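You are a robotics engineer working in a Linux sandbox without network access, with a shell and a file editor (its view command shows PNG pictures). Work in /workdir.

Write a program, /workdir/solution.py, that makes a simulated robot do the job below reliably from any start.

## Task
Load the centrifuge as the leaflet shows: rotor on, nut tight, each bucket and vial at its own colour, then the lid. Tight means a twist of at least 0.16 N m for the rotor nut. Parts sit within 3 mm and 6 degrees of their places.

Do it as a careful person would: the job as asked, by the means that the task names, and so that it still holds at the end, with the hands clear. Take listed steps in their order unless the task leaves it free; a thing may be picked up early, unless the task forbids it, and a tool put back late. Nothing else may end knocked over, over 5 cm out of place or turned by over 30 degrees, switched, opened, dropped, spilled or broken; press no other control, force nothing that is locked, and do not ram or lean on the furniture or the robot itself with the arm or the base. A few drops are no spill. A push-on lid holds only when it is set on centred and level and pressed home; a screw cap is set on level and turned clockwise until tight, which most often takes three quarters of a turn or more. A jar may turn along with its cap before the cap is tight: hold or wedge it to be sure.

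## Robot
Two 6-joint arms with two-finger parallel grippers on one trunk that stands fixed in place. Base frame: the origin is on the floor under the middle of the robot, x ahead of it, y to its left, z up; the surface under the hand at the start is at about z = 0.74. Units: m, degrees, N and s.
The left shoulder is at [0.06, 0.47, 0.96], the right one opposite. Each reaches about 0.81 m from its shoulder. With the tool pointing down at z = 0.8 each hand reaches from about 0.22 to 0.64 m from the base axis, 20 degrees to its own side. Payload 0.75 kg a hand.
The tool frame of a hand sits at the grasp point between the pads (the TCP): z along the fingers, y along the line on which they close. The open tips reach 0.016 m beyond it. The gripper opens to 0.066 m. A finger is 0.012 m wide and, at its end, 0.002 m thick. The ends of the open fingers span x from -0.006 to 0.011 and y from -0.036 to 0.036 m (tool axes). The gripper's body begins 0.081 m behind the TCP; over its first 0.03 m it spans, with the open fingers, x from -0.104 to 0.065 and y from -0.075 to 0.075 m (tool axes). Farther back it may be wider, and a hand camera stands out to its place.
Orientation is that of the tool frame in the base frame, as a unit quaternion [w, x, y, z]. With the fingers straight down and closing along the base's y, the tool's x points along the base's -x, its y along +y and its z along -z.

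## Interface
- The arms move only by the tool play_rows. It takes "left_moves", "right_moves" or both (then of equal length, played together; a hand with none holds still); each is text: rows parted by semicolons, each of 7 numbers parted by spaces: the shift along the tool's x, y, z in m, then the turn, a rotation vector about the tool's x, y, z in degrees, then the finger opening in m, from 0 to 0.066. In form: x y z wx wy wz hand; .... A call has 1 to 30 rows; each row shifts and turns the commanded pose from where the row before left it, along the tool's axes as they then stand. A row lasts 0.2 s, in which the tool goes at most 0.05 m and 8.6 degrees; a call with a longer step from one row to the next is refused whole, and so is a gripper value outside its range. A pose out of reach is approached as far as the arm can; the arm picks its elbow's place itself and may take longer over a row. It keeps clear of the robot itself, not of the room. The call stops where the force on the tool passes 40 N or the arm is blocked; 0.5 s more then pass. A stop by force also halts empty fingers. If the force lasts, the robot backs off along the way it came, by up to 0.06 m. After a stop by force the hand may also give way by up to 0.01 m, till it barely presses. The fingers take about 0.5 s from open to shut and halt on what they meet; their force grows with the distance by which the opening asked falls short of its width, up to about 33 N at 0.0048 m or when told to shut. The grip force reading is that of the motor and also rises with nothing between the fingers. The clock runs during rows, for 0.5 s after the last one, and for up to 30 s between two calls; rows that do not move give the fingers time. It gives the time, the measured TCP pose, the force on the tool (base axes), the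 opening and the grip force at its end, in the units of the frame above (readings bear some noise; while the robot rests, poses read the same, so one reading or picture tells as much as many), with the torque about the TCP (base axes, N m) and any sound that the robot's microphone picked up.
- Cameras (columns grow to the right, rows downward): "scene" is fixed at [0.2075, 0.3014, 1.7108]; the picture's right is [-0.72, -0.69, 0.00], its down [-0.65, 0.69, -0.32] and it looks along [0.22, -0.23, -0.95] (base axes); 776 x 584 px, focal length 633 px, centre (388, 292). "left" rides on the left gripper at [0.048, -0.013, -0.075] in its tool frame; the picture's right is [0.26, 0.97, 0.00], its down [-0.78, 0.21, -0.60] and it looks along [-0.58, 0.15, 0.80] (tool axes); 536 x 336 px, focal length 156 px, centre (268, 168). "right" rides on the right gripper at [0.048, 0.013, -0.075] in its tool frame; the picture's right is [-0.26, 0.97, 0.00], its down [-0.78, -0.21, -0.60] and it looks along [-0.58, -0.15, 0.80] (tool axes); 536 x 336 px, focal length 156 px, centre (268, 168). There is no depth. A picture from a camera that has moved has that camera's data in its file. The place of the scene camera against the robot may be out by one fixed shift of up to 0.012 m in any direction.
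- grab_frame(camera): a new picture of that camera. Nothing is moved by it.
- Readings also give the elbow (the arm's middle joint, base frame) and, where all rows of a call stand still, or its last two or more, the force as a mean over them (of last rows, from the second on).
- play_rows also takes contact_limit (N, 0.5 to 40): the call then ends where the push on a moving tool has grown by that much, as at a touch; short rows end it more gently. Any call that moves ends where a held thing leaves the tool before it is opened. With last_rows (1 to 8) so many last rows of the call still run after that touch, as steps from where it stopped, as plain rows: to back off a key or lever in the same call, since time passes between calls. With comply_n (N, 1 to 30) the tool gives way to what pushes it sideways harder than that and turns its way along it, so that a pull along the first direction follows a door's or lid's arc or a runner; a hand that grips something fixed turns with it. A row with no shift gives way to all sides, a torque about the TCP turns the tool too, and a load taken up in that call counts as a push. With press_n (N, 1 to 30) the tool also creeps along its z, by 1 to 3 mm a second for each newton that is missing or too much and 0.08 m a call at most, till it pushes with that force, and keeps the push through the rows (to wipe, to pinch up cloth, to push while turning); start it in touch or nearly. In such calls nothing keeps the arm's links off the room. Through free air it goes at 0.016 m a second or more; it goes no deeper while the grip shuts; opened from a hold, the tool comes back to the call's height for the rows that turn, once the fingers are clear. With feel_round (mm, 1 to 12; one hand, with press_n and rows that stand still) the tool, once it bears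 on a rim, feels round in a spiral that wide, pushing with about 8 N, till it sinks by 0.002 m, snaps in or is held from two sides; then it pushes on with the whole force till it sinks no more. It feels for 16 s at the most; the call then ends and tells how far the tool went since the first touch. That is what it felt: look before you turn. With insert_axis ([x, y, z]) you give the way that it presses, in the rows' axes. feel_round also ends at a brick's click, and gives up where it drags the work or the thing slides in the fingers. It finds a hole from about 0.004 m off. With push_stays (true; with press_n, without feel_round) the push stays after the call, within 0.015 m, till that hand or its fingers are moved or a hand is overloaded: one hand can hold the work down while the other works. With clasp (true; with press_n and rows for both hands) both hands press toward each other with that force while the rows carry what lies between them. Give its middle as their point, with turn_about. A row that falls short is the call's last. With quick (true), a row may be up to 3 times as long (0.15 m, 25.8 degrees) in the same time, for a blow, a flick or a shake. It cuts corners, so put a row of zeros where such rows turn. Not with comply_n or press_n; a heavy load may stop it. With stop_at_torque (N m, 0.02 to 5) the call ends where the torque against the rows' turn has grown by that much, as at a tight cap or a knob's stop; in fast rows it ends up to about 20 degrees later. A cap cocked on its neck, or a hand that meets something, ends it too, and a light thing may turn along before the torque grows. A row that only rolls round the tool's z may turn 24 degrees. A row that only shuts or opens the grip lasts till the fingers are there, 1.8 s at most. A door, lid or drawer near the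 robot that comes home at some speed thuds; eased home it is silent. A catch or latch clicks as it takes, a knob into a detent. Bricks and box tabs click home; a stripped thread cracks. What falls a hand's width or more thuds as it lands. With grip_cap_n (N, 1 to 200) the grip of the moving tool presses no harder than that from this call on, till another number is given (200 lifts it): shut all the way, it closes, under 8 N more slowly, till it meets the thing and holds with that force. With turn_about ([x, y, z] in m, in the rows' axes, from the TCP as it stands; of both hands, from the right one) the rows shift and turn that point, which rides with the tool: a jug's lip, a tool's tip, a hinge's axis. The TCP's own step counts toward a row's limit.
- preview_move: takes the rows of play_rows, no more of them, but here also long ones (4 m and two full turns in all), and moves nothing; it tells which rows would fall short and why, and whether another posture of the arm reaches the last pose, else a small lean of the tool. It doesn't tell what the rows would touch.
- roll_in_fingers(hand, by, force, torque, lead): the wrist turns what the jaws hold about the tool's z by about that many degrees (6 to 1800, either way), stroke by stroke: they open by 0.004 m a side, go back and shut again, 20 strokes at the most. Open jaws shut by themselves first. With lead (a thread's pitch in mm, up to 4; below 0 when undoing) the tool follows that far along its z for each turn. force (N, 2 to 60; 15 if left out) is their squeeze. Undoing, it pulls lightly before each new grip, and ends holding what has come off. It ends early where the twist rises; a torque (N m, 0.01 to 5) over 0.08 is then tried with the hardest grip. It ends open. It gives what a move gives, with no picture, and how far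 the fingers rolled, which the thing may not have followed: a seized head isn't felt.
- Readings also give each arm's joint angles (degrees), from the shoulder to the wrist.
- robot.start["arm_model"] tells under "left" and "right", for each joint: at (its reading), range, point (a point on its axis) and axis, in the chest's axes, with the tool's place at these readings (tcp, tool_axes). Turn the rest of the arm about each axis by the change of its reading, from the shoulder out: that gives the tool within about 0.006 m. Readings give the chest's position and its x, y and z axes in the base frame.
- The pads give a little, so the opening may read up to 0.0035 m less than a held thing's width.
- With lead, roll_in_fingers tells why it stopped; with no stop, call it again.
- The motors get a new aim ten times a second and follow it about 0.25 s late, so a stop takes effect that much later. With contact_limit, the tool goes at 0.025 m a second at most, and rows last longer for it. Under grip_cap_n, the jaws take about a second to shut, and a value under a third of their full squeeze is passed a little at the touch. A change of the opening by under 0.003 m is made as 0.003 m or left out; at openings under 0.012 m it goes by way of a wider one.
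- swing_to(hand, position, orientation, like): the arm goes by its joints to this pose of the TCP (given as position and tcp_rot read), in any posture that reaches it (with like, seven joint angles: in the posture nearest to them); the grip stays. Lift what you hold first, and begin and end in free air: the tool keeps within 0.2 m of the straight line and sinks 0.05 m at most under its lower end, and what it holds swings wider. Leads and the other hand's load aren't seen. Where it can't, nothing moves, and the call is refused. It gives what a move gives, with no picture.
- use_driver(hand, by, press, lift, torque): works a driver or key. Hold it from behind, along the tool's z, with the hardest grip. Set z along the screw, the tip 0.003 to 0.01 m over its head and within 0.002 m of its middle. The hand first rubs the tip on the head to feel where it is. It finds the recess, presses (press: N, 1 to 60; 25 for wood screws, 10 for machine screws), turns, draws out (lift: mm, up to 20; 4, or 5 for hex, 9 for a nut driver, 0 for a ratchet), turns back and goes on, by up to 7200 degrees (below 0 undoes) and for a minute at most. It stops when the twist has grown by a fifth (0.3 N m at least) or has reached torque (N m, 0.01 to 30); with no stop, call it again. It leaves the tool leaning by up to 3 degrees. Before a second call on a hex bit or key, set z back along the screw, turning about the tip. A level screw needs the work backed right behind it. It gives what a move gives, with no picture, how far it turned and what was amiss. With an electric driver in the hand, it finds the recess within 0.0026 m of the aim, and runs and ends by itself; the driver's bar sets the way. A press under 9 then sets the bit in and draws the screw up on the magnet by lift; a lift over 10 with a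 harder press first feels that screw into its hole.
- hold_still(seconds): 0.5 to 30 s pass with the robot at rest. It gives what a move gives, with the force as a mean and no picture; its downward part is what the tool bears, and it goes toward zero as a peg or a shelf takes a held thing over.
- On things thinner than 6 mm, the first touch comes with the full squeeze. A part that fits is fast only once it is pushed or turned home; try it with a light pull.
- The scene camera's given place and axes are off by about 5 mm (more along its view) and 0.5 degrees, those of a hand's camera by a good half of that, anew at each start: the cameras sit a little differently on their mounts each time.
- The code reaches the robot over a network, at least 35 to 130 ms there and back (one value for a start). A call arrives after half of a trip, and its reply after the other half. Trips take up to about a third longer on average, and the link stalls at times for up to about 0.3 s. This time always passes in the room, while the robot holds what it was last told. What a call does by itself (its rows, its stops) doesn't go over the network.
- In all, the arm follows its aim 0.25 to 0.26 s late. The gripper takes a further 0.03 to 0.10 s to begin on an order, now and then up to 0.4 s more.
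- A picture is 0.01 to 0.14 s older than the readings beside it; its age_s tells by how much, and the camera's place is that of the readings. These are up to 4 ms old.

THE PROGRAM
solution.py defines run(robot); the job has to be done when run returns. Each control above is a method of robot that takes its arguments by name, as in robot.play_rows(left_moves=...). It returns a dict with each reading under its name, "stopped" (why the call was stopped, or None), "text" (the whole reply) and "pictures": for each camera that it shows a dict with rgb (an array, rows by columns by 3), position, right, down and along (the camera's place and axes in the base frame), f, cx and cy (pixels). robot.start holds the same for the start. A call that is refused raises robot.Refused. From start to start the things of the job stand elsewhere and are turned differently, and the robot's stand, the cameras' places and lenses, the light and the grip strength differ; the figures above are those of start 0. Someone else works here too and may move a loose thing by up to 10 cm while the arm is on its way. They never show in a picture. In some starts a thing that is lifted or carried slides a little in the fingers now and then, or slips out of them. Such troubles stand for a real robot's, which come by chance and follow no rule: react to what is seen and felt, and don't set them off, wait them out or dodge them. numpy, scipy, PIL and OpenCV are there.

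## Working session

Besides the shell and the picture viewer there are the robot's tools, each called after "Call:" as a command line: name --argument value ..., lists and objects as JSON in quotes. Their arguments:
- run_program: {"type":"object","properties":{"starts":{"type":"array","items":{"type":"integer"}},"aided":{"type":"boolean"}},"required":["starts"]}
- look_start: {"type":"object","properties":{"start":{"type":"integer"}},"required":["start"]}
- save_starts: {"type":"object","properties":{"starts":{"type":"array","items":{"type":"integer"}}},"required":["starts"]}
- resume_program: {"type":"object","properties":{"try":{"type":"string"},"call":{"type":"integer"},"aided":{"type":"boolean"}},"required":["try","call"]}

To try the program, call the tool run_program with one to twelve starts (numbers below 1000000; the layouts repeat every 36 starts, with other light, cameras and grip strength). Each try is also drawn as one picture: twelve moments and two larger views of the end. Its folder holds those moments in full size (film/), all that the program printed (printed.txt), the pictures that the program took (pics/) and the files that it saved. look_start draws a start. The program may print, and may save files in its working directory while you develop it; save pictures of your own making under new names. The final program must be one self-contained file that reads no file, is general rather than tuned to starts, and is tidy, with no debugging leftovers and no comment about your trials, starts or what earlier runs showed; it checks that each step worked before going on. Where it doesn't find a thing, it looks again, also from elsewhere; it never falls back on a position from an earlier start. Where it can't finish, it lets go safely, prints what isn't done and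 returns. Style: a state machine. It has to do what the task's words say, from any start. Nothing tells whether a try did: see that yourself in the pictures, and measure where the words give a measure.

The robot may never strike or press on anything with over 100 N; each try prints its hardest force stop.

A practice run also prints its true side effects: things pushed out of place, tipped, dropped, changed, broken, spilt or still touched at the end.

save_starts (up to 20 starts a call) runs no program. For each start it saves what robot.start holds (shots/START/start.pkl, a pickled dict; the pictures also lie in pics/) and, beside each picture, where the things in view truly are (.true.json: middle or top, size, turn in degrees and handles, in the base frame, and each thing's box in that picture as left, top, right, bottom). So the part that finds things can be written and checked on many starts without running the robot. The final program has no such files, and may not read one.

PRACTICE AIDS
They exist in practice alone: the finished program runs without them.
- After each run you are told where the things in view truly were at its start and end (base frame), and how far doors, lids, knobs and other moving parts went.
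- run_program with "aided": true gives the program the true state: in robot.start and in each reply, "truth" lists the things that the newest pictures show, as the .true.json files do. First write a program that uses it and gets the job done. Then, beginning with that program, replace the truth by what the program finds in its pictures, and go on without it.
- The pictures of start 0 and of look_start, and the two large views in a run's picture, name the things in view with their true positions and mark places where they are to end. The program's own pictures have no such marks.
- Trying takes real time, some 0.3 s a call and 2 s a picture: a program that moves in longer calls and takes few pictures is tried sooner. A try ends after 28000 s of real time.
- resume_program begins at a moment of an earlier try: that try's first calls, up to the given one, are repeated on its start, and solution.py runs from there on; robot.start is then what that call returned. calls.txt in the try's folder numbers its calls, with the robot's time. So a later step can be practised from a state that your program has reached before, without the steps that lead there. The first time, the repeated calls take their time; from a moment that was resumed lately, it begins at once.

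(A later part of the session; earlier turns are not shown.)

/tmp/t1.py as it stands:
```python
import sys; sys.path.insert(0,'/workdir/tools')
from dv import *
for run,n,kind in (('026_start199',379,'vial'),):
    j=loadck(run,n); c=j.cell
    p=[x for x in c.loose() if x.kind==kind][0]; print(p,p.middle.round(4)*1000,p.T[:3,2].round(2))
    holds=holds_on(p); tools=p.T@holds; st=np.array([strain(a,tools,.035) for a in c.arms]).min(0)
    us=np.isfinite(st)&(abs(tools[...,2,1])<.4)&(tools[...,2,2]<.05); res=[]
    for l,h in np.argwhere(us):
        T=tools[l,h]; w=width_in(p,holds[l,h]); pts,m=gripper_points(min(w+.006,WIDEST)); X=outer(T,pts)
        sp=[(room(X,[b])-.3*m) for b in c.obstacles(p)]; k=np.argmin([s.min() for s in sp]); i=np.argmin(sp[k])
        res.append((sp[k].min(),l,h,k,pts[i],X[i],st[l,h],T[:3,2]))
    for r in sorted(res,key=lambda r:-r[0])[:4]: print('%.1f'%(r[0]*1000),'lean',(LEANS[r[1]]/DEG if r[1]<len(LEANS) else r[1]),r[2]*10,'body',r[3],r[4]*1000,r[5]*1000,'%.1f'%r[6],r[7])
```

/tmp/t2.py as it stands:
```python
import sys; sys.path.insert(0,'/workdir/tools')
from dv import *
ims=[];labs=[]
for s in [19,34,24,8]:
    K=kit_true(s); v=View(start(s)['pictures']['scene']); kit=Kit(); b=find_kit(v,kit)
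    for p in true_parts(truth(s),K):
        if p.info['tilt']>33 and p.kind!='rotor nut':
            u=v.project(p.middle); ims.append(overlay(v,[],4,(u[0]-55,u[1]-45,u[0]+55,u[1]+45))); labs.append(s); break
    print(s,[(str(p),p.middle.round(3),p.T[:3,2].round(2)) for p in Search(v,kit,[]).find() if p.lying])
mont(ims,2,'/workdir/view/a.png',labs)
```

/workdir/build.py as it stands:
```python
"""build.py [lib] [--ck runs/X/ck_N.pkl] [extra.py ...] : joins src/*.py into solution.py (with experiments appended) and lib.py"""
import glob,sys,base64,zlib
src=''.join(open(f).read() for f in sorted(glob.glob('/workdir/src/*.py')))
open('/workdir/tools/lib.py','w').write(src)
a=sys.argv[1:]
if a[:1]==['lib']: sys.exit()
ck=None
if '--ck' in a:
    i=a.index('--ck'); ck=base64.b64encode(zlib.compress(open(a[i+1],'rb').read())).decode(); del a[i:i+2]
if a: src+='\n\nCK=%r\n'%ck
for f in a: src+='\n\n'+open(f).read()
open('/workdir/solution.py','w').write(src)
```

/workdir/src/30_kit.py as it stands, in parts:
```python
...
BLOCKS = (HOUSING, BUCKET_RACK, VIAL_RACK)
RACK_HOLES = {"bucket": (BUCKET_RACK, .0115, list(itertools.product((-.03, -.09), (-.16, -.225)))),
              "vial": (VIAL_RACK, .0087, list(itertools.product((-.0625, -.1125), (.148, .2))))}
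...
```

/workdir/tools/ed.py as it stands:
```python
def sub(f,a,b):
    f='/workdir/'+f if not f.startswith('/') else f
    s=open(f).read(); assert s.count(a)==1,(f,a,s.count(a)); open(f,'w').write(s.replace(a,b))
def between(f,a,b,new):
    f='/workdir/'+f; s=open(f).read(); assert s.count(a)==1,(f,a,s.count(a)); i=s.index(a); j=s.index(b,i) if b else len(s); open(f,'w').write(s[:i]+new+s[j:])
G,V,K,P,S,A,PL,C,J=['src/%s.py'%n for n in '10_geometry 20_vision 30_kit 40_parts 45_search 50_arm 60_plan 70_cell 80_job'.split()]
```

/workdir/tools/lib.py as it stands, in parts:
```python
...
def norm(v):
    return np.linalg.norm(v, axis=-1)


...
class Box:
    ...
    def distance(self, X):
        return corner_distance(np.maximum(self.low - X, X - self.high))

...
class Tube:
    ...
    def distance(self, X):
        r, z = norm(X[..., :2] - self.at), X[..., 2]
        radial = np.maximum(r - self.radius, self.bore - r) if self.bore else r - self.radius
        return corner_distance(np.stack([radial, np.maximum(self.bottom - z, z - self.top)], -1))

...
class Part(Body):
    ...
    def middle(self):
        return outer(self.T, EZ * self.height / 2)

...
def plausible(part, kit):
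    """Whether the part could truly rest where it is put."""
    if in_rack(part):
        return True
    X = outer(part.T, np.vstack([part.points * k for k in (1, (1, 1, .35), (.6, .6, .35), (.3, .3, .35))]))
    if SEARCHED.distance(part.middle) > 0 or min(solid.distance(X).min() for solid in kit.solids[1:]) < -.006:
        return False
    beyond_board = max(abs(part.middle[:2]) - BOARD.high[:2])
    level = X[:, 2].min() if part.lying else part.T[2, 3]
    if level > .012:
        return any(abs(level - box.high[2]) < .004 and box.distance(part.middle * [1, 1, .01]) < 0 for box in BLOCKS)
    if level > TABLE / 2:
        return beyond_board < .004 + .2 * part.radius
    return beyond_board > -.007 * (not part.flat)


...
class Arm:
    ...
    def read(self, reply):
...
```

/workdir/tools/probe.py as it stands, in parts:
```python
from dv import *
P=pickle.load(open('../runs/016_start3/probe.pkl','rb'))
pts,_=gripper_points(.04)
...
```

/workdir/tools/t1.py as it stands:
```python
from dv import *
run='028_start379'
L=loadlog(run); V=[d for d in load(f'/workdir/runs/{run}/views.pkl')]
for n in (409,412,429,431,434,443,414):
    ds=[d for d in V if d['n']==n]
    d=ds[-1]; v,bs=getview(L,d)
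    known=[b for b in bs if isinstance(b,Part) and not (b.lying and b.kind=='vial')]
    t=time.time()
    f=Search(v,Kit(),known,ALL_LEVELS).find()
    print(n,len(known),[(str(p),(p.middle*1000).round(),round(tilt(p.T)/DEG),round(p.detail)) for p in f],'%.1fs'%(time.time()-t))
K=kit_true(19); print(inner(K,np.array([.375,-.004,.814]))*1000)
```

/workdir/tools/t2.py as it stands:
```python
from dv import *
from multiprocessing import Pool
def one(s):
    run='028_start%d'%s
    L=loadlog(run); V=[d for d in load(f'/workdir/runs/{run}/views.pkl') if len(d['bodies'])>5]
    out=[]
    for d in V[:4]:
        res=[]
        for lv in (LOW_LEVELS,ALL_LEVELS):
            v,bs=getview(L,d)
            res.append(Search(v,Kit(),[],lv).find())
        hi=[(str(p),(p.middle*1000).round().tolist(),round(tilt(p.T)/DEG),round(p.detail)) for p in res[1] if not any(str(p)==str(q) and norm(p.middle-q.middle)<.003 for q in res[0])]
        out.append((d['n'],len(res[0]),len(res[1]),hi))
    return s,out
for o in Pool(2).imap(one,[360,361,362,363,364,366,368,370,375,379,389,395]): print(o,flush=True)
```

```bash
cd /workdir/tools && cat > e1.py <<'EOF'
from ed import *
sub(S,'''        return any(abs(level - box.high[2]) < .004 and box.distance(part.middle * [1, 1, .01]) < 0 for box in BLOCKS)
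''','''        borne = any(abs(level - box.high[2]) < .004 and box.distance(part.middle * [1, 1, .01]) < 0 for box in BLOCKS)
        return borne and all(norm(part.middle[:2] - holes).min() > .026 for _, _, holes in RACK_HOLES.values())
''')
EOF
python e1.py && cd .. && python build.py lib && cd tools && timeout 570 python t2.py | grep -E "red|blue|nut|lid|rotor"; python t1.py; cd ..; sed -n '/^461 ==/,/^482/p' runs/028_start360/trace.txt | cut -c1-200 | sed 's/  */ /g'
```

```text
409 10 [('red vial', array([-48.,  93.,  64.]), 86, 378)] 2.4s
412 0 [('red bucket', array([ 31., -40.,  78.]), 0, 504), ('red bucket', array([31., 64., 68.]), 83, 408), ('blue bucket', array([-9.,  5., 78.]), 0, 449), ('blue vial', array([-29., 218.,  30.]), 0, 359)] 6.5s
429 10 [('red vial', array([-48.,  94.,  64.]), 86, 397)] 2.6s
431 0 [('blue bucket', array([42., 38., 68.]), 84, 328)] 6.8s
434 10 [] 1.4s
443 10 [('red vial', array([ 0., 89., 64.]), 90, 876)] 1.4s
414 10 [] 4.4s
[-48.17  93.16  64.  ]
461 == search t746 
461 == choose t746 
461 == approach t746 lid[116. 240. 26.] t6 d544
461 plan left lean 23 cost 1.1 op40 [ 35. 0. 104.5] -0.003 True
463 look 65/65 d[ 0.2 -0.5 -0.1]0.1
463 stock - [] + []
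463 == grasp t750 
464 move err [1.3 0.6 2.3] 0.5 F [ 2.3 -0.8 2.9] tq0.09 op40.0
465 look 63/63 d[ 0.2 0.1 -0.2]0.0 lid 137/154 [-0.1 -0.4 0.6]0.5 z-1.3
466 move err [-1.1 -0. 0.6] 0.3 F [0.4 0.6 2.6] tq-0.07 op40.0
467 look 57/57 d[-0.1 -0.1 -0.3]0.1 lid 134/149 [0. 0.1 0.2]0.1 z-1.1
469 look 56/56 d[ 0.1 -0. 0.2]0.0 lid 103/132 [ 0.1 0.3 -0.1]0.1 z-1.2
470 !! [('stopped', 'stopped in row 7 (left hand): the held thing left the tool; the commanded pose is now the measured one'), ('stopped in row 7 (left hand)', 'the held thing left the tool; the co
470 SETBACK the left arm was stopped in row 7 (left hand): the held thing left the tool; the commanded pose is now the measured one
470 == recover t758 
473 move err [ 0.7 -6.8 7.4] 1.9 F [ 0.4 0.9 -5.5] tq-0.04 op6.0
473 == survey t763 
477 stock - [] + ['lid[116. 241. 28.] t7 d407']
477 == review t768 
480 look 481/602 d[1.3 0.3 0.7]0.1
480 == search t778 
480 == choose t778 
480 == approach t778 lid[116. 241. 28.] t7 d407
480 plan left lean 23 cost 1.3 op40 [ 35. 0. 104.5] -0.003 True
483 look 69/73 d[-0.2 -0.4 -0.4]0.0
483 stock - [] + []
483 == grasp t788 
484 move err [-1.2 0.5 1.6] 0.4 F [ 2.2 -1.1 3.7] tq0.14 op39.6
485 look 61/62 d[-0.1 0.1 -0. ]0.1 lid 141/155 [0. 0. 0.1]0.1 z-1.4
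486 move err [-2.8 1.3 -1.2] 0.3 F [-6.2 3.2 2.1] tq0.00 op39.6
487 look 51/51 d[ 0. 0. -0.1]0.0 lid 142/148 [0.1 0. 0.2]0.2 z-1.2
488 move err [ 2.1 -0.5 0.7] 0.1 F [ 5.4 -2.2 1.8] tq0.04 op39.6
489 move err [-0.4 -0.3 1.1] 0.2 F [15.7 -7.8 -3.7] tq0.05 op39.6
491 look 51/51 d[ 0.1 -0.1 0. ]0.0 lid 114/132 [-0.1 0.2 -0.1]0.1 z-1.2
492 move err [ 0.2 -0.1 -3.2] 0.5 F [ 1.3 -1. -6.9] tq-0.04 op24.8
493 look 61/61 d[0.2 0.1 0.1]0.1
493 held 96/135 96/135[0.1 0. 0. ][-0. 0.1 0. ]
493 == insert t797 
495 look 482/639 d[-0.7 0.6 -0.1]0.2
495 held 101/134 105/135[ 0.6 -0.2 1.3][ 0.1 -0. -0. ] off[-0.9 1.6 38.6]t0.4
496 move err [ 2.1 0.4 -1. ] 0.3 F [ 1.8 -0.9 2.6] tq-0.01 op24.8
497 look 431/611 d[-0.1 0.3 -0. ]0.1
497 held 95/134 103/136[ 0.6 -0.1 1.3][ 0. 0.1 -0. ] off[ 2. 1.3 23.9]t0.5
498 move err [-0.5 2.3 -1. ] 0.2 F [ 14. -12.9 -1.2] tq-0.01 op24.8
499 move err [ 0.3 -0.4 2.1] 0.5 F [-7.8 8.3 -2.2] tq-0.05 op24.8
500 look 422/603 d[-0.1 -0. -0. ]0.0
500 held 94/134 101/136[ 0.5 -0.2 1.3][ 0.1 -0.1 -0. ] off[ 0.6 -0.8 14.2]t0.6
501 STAB err [-1.4 1.1 0.9] 0.2 F [-2.7 3.5 3.6] tq-0.02 op24.8
502 look 354/612 d[ 0.4 -0.2 -0.2]0.1
502 held 105/134 108/135[ 0.5 -0.1 1.4][ 0.1 -0.1 -0. ] off[-1.1 0.9 0.7]t0.0
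503 STAB err [ 0.1 -0.1 3.9] 0.4 F [ 0. -1. 2.] tq0.02 op24.8
504 look 334/600 d[-0. 0.1 -0.1]0.0
504 held 91/134 106/134[0. 0. 0.][0. 0. 0.] SLID[0.5 0.1 1.8][-0.2 -0. 0.1] off[ 0.5 -0.2 0.4]t0.4
504 == release t812 
506 move err [ 0.8 -0.3 4.5] 0.5 F [-0.4 1. -5. ] tq-0.02 op32.9
506 == check t815 lid[ 36. -0. 133.] t0 d849
507 look 468/618 d[-0.3 -0.1 0.1]0.0 lid 133/155 [-0.1 0.2 -0.3]0.3 z104.2
507 == choose t815 
507 == finish t815 
508 END real 2015 of 2148 ['the left arm was stopped in row 7 (left hand): the held thing left the tool; the commanded pose is now the measured one']
```

```bash
cd /workdir && cat tools/path.py; sed -n '/^28[0-9] == approach/,/^310/p' runs/028_start395/trace.txt | cut -c1-200 | sed 's/  */ /g' | tail -50; ls runs/028_start395/ck_* | tr '\n' ' ' | sed 's/runs.028_start395.//g'
```

```text
from dv import *
run,ck,n1=sys.argv[1],int(sys.argv[2]),int(sys.argv[3])
j=loadck(run,ck); c=j.cell; L=loadlog(run)
for n in range(ck+1,n1+1):
    name,k,r=L[n][:3]
    if name!='play_rows': print(n,name); continue
    a=c.arms[0 if 'left_moves' in k else 1]; rows=[list(map(float,x.split())) for x in k[a.side+'_moves'].split(';')]
    print(n,a.side,len(rows))
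    for row in rows:
        a.command=a.command@pose(row[:3],rot(np.array(row[3:6])*DEG)); q=backward(a.command)[0]; T=a.tool_at(q,a.errors)
        X=outer(T,gripper_points(row[6])[0]); d=[(b.distance(X).min(),str(b) if isinstance(b,Part) else type(b).__name__) for b in c.obstacles()]
        print('   ',(T[:3,3]*1000).round(),'z',T[:3,2],'%.0f %s'%(min(d)[0]*1000,min(d)[1]))
    a.read(r)
280 == approach t510 red bucket[ -58. -298. 23.] t0 d626
280 plan right lean 23 cost 5.6 op43 [-125. -90. 0.] 0.0 False
283 look 131/151 d[-1.9 -1.7 -0.6]0.4
283 stock - [] + []
283 == grasp t525 
284 move err [ 2.5 -2.7 -2.2] 0.6 F [-5.7 -5. 2.7] tq0.00 op43.2
285 look 115/130 d[-0.3 -0.1 -0.3]0.2 bucket 130/141 [-0.2 -0.2 0. ]0.0 z-0.0
286 move err [ 1.5 -1.3 -0.7] 0.3 F [1.3 0.6 4.8] tq-0.02 op43.2
287 look 90/103 d[-0.2 -0.3 -0. ]0.0 bucket 132/150 [ 0.1 -0.1 0. ]0.0 z-0.0
288 move err [ 0.1 -1.1 -0.8] 0.2 F [ 0.5 1.2 -1. ] tq-0.04 op43.2
289 move err [-0.7 -1.1 -1.1] 0.5 F [-0.9 -1.3 -3.2] tq-0.08 op43.2
291 look 77/91 d[-0.2 0. -0.1]0.1 bucket 97/141 [0.8 0. 0. ]0.0 z-0.0
292 move err [-0.6 2.6 0. ] 0.2 F [ 0.8 2.2 -6.6] tq0.03 op27.4
293 look 144/168 d[ 0.3 0.3 -0.1]0.0
293 held 127/139 131/140[-0.3 0.6 0. ][-0.4 -0.3 0.2]
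293 == set_down t535 
295 look 123/157 d[-0.4 -0.2 0.9]0.2
295 held 96/139 120/141[0. 0. 0.][0. 0. 0.] SLID[ 0.3 1. -1.2][-1. -0.6 0.4] off[-8.9 -0.9 24.1]t1.2
296 move err [-1.9 -0.2 -2.3] 0.5 F [ -5.7 -10. 2.3] tq-0.03 op27.4
297 look 120/153 d[-0.1 0.2 0. ]0.1
297 held 118/141 121/142[ 0. -0. 0.1][ 0. -0. -0.] off[-2.1 -0.4 9.6]t0.4
298 STAB err [-1.8 0. 2.5] 0.2 F [-5. -8.4 7.6] tq0.00 op27.4
299 look 112/151 d[-0.1 0.2 0.1]0.1
299 held 114/141 115/142[-0. -0.1 0.1][ 0. -0.1 -0. ] off[-1.8 0.2 0.7]t0.1
299 == release t542 
301 move err [ 0.5 -1. 0.5] 0.3 F [ 2.3 2.6 -5.9] tq0.03 op35.6
301 == check t546 red bucket[-127. -90. 23.] t0 d931
302 look 146/180 d[-0. -0.1 -0.5]0.1 bucket 99/133 [0.4 0.1 0. ]0.0 z0.0
302 == choose t546 
302 == approach t546 red bucket[-126. -90. 23.] t0 d931
302 plan left lean 7 cost 0.1 op43 [35.3 39.8 66. ] 0.005 True
305 look 111/126 d[-0.1 0.1 0.7]0.2
305 stock - ['red bucket[-126. -90. 23.] t0 d0'] + ['red bucket[-129. -28. 12.] t81 d716']
305 == choose t556 
305 == approach t556 red bucket[-129. -28. 12.] t81 d716
305 plan left lean 75 cost 13.8 op43 [-125. -45. 0.] 0.0 False
307 look 184/207 d[0.7 0.4 0.5]0.1
307 stock - [] + []
307 == grasp t568 
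308 move err [0.6 2.3 0.1] 0.6 F [-5.8 8. 2.8] tq0.08 op43.6
309 look 22/24 d[-0. 0.3 -0.2]0.1 bucket 71/98 [-0. -0.1 -0.6]0.6 z11.1
310 move err [0.5 1.5 0.7] 0.4 F [ 1.3 -1.2 3.6] tq0.04 op43.6
ck_109.pkl ck_14.pkl ck_229.pkl ck_241.pkl ck_255.pkl ck_266.pkl ck_280.pkl ck_302.pkl ck_305.pkl ck_326.pkl ck_336.pkl ck_35.pkl ck_350.pkl ck_361.pkl ck_375.pkl ck_387.pkl ck_401.pkl ck_412.pkl ck_426.pkl ck_437.pkl ck_451.pkl ck_46.pkl ck_463.pkl ck_483.pkl ck_493.pkl ck_507.pkl ck_60.pkl ck_83.pkl ck_95.pkl 
```

```bash
cd /workdir/tools && python path.py 028_start395 302 305 | awk 'NR%2==1' | cut -c1-100; grep -l "t8[0-9] d" ../runs/02[5-8]*/trace.txt | wc -l; grep -H "stock - \['" ../runs/02[4-8]*/trace.txt | grep "d0'\] + \['" | sed 's/  */ /g; s/..\/runs\///; s/\/trace.txt//' | cut -c1-150
```

```text
303 right 20
    [ -90. -140.  157.] z [ 0.22  0.31 -0.93] 91 Kit
    [ -62. -204.  191.] z [ 0.23  0.25 -0.94] 127 blue bucket
    [ -46. -271.  220.] z [ 0.22  0.2  -0.95] 160 blue bucket
    [ -42. -338.  246.] z [ 0.21  0.16 -0.96] 182 Obstacle
    [ -50. -402.  268.] z [ 0.19  0.12 -0.97] 206 Obstacle
    [ -69. -462.  286.] z [ 0.17  0.08 -0.98] 233 Obstacle
    [ -97. -516.  299.] z [ 0.14  0.06 -0.99] 268 Obstacle
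    [-132. -561.  308.] z [ 0.1   0.04 -0.99] 260 Obstacle
    [-173. -598.  312.] z [ 0.06  0.03 -1.  ] 237 Obstacle
    [-195. -612.  312.] z [ 0.05  0.02 -1.  ] 225 Obstacle
    [-178.  279.  308.] z [ 0.05 -0.03 -1.  ] 236 Obstacle
    [-142.  240.  293.] z [ 0.06 -0.04 -1.  ] 218 blue vial
    [-114.  193.  274.] z [ 0.07 -0.04 -1.  ] 197 Kit
    [-93. 140. 249.] z [ 0.07 -0.06 -1.  ] 148 Kit
    [-84.  82. 219.] z [ 0.08 -0.07 -0.99] 104 Kit
    [-85.  21. 185.] z [ 0.08 -0.08 -0.99] 59 Kit
    [-98. -39. 146.] z [ 0.08 -0.1  -0.99] 26 Kit
    [-124.  -96.  104.] z [ 0.08 -0.12 -0.99] 34 Kit
305 grab_frame
33
025_start146:368 stock - ['blue bucket[ -51. -293. 23.] t0 d0'] + ['blue bucket[-107. -268. 12.] t82 d651']
025_start178: 16 stock - ['rotor[ 89. -200. 12.] t0 d0'] + ['rotor[ 63. -184. 12.] t0 d1062']
026_start181: 82 stock - ['rotor nut[-95. 314. 3.] t90 d0'] + ['rotor nut[-96. 309. 2.] t93 d867']
026_start181: 89 stock - ['rotor nut[-94. 315. -2.] t10 d0'] + ['rotor nut[-94. 311. 2.] t85 d656']
026_start181:102 stock - ['rotor nut[-95. 306. 12.] t48 d0'] + ['rotor nut[-96. 310. 2.] t92 d733']
027_start195: 51 stock - ['rotor nut[-87. 314. 2.] t91 d0'] + ['rotor nut[-88. 311. 2.] t47 d590']
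027_start195: 55 stock - ['rotor nut[-89. 311. -0.] t5 d0'] + ['rotor nut[-88. 315. 2.] t91 d837']
027_start195: 57 stock - ['rotor nut[-88. 315. 2.] t91 d0'] + ['rotor nut[-88. 308. 2.] t48 d1085']
027_start195: 67 stock - ['rotor nut[-88. 304. 12.] t49 d0'] + ['rotor nut[-87. 313. 2.] t49 d489']
027_start195: 69 stock - ['rotor nut[-87. 313. 2.] t49 d0'] + ['rotor nut[-89. 311. -1.] t7 d574']
027_start195: 71 stock - ['rotor nut[-89. 311. -1.] t7 d0'] + ['rotor nut[-88. 315. 2.] t92 d833']
027_start195: 73 stock - ['rotor nut[-88. 315. 2.] t92 d0'] + ['rotor nut[-89. 309. 2.] t49 d751']
027_start195: 88 stock - ['rotor nut[-88. 314. 2.] t91 d0'] + ['rotor nut[-88. 308. 2.] t49 d1052']
027_start195: 92 stock - ['rotor nut[-88. 314. 2.] t92 d0'] + ['rotor nut[-88. 308. 2.] t48 d981']
027_start195:105 stock - ['rotor nut[-88. 306. 12.] t49 d0'] + ['rotor nut[-87. 311. -1.] t8 d514']
027_start195:107 stock - ['rotor nut[-87. 311. -1.] t8 d0'] + ['rotor nut[-88. 309. 3.] t50 d1004']
027_start199:303 stock - ['red vial[-15. 145. 7.] t81 d0'] + ['red vial[-17. 143. 8.] t90 d561']
027_start199:398 stock - ['red vial[-51. 110. 8.] t89 d0'] + ['red vial[-46. 126. 8.] t88 d503']
027_start214:367 stock - ['red bucket[-125. -46. 23.] t0 d0'] + ['red bucket[-124. -131. 12.] t84 d350']
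027_start214:415 stock - ['red bucket[-126. -154. 12.] t84 d0'] + ['red bucket[-125. -150. 14.] t82 d750']
027_start220: 63 stock - ['rotor nut[-131. 306. 12.] t49 d0'] + ['rotor nut[-130. 309. 1.] t48 d702']
027_start220: 69 stock - ['rotor nut[-131. 309. 4.] t93 d0'] + ['rotor nut[-131. 311. -1.] t2 d602']
027_start220: 72 stock - ['rotor nut[-131. 311. -1.] t2 d0'] + ['rotor nut[-131. 315. 2.] t92 d907']
027_start220:629 stock - ['lid[ 67. 211. 28.] t0 d0'] + ['lid[ 42. 195. 28.] t0 d766']
027_start231: 69 stock - ['rotor nut[-88. 310. -2.] t3 d0'] + ['rotor nut[-88. 309. 2.] t51 d1011']
027_start231:111 stock - ['rotor nut[-124. -93. 14.] t92 d0'] + ['rotor nut[-119. -94. 13.] t89 d760']
027_start231:119 stock - ['rotor nut[-124. -94. 13.] t92 d0'] + ['rotor nut[-119. -93. 13.] t91 d916']
027_start231:141 stock - ['rotor nut[-124. -94. 13.] t93 d0'] + ['rotor nut[-120. -94. 12.] t48 d832']
027_start231:143 stock - ['rotor nut[-120. -94. 12.] t48 d0'] + ['rotor nut[-120. -94. 11.] t86 d809']
027_start231:151 stock - ['rotor nut[-125. -94. 13.] t93 d0'] + ['rotor nut[-119. -93. 12.] t92 d827']
027_start231:170 stock - ['rotor nut[-124. -94. 13.] t93 d0'] + ['rotor nut[-118. -95. 13.] t89 d933']
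027_start231:177 stock - ['blue bucket[-125. -175. 23.] t0 d912', 'rotor nut[-124. -94. 13.] t93 d0'] + ['rotor nut[-119. -93. 13.] t89 d949']
027_start231:200 stock - ['rotor nut[-123. -93. 14.] t91 d0'] + ['rotor nut[-119. -93. 13.] t90 d828']
027_start231:207 stock - ['rotor nut[-123. -94. 12.] t90 d0'] + ['rotor nut[-118. -95. 13.] t91 d629']
027_start231:228 stock - ['rotor nut[-124. -93. 15.] t93 d0'] + ['rotor nut[-119. -93. 12.] t90 d771']
027_start231:235 stock - ['rotor nut[-123. -94. 12.] t91 d0'] + ['rotor nut[-118. -94. 13.] t87 d709']
027_start250: 42 stock - ['rotor nut[-75. 262. 8.] t0 d0'] + ['rotor nut[-135. 271. 8.] t0 d1005']
028_start360: 16 stock - ['rotor[ 95. -222. 12.] t0 d0'] + ['rotor[ 91. -192. 12.] t0 d940']
028_start379:429 stock - ['red vial[-50. 112. 15.] t83 d0'] + ['red vial[-41. 112. 9.] t88 d188']
028_start395:305 stock - ['red bucket[-126. -90. 23.] t0 d0'] + ['red bucket[-129. -28. 12.] t81 d716']
```

```bash
cd /workdir && python build.py exp/harness.py && python -c "import ast;ast.parse(open('solution.py').read())" && grep -n "sweep" solution.py; python -m pyflakes tools/lib.py 2>&1 | head
```

```text
python3.13: No module named pyflakes
```

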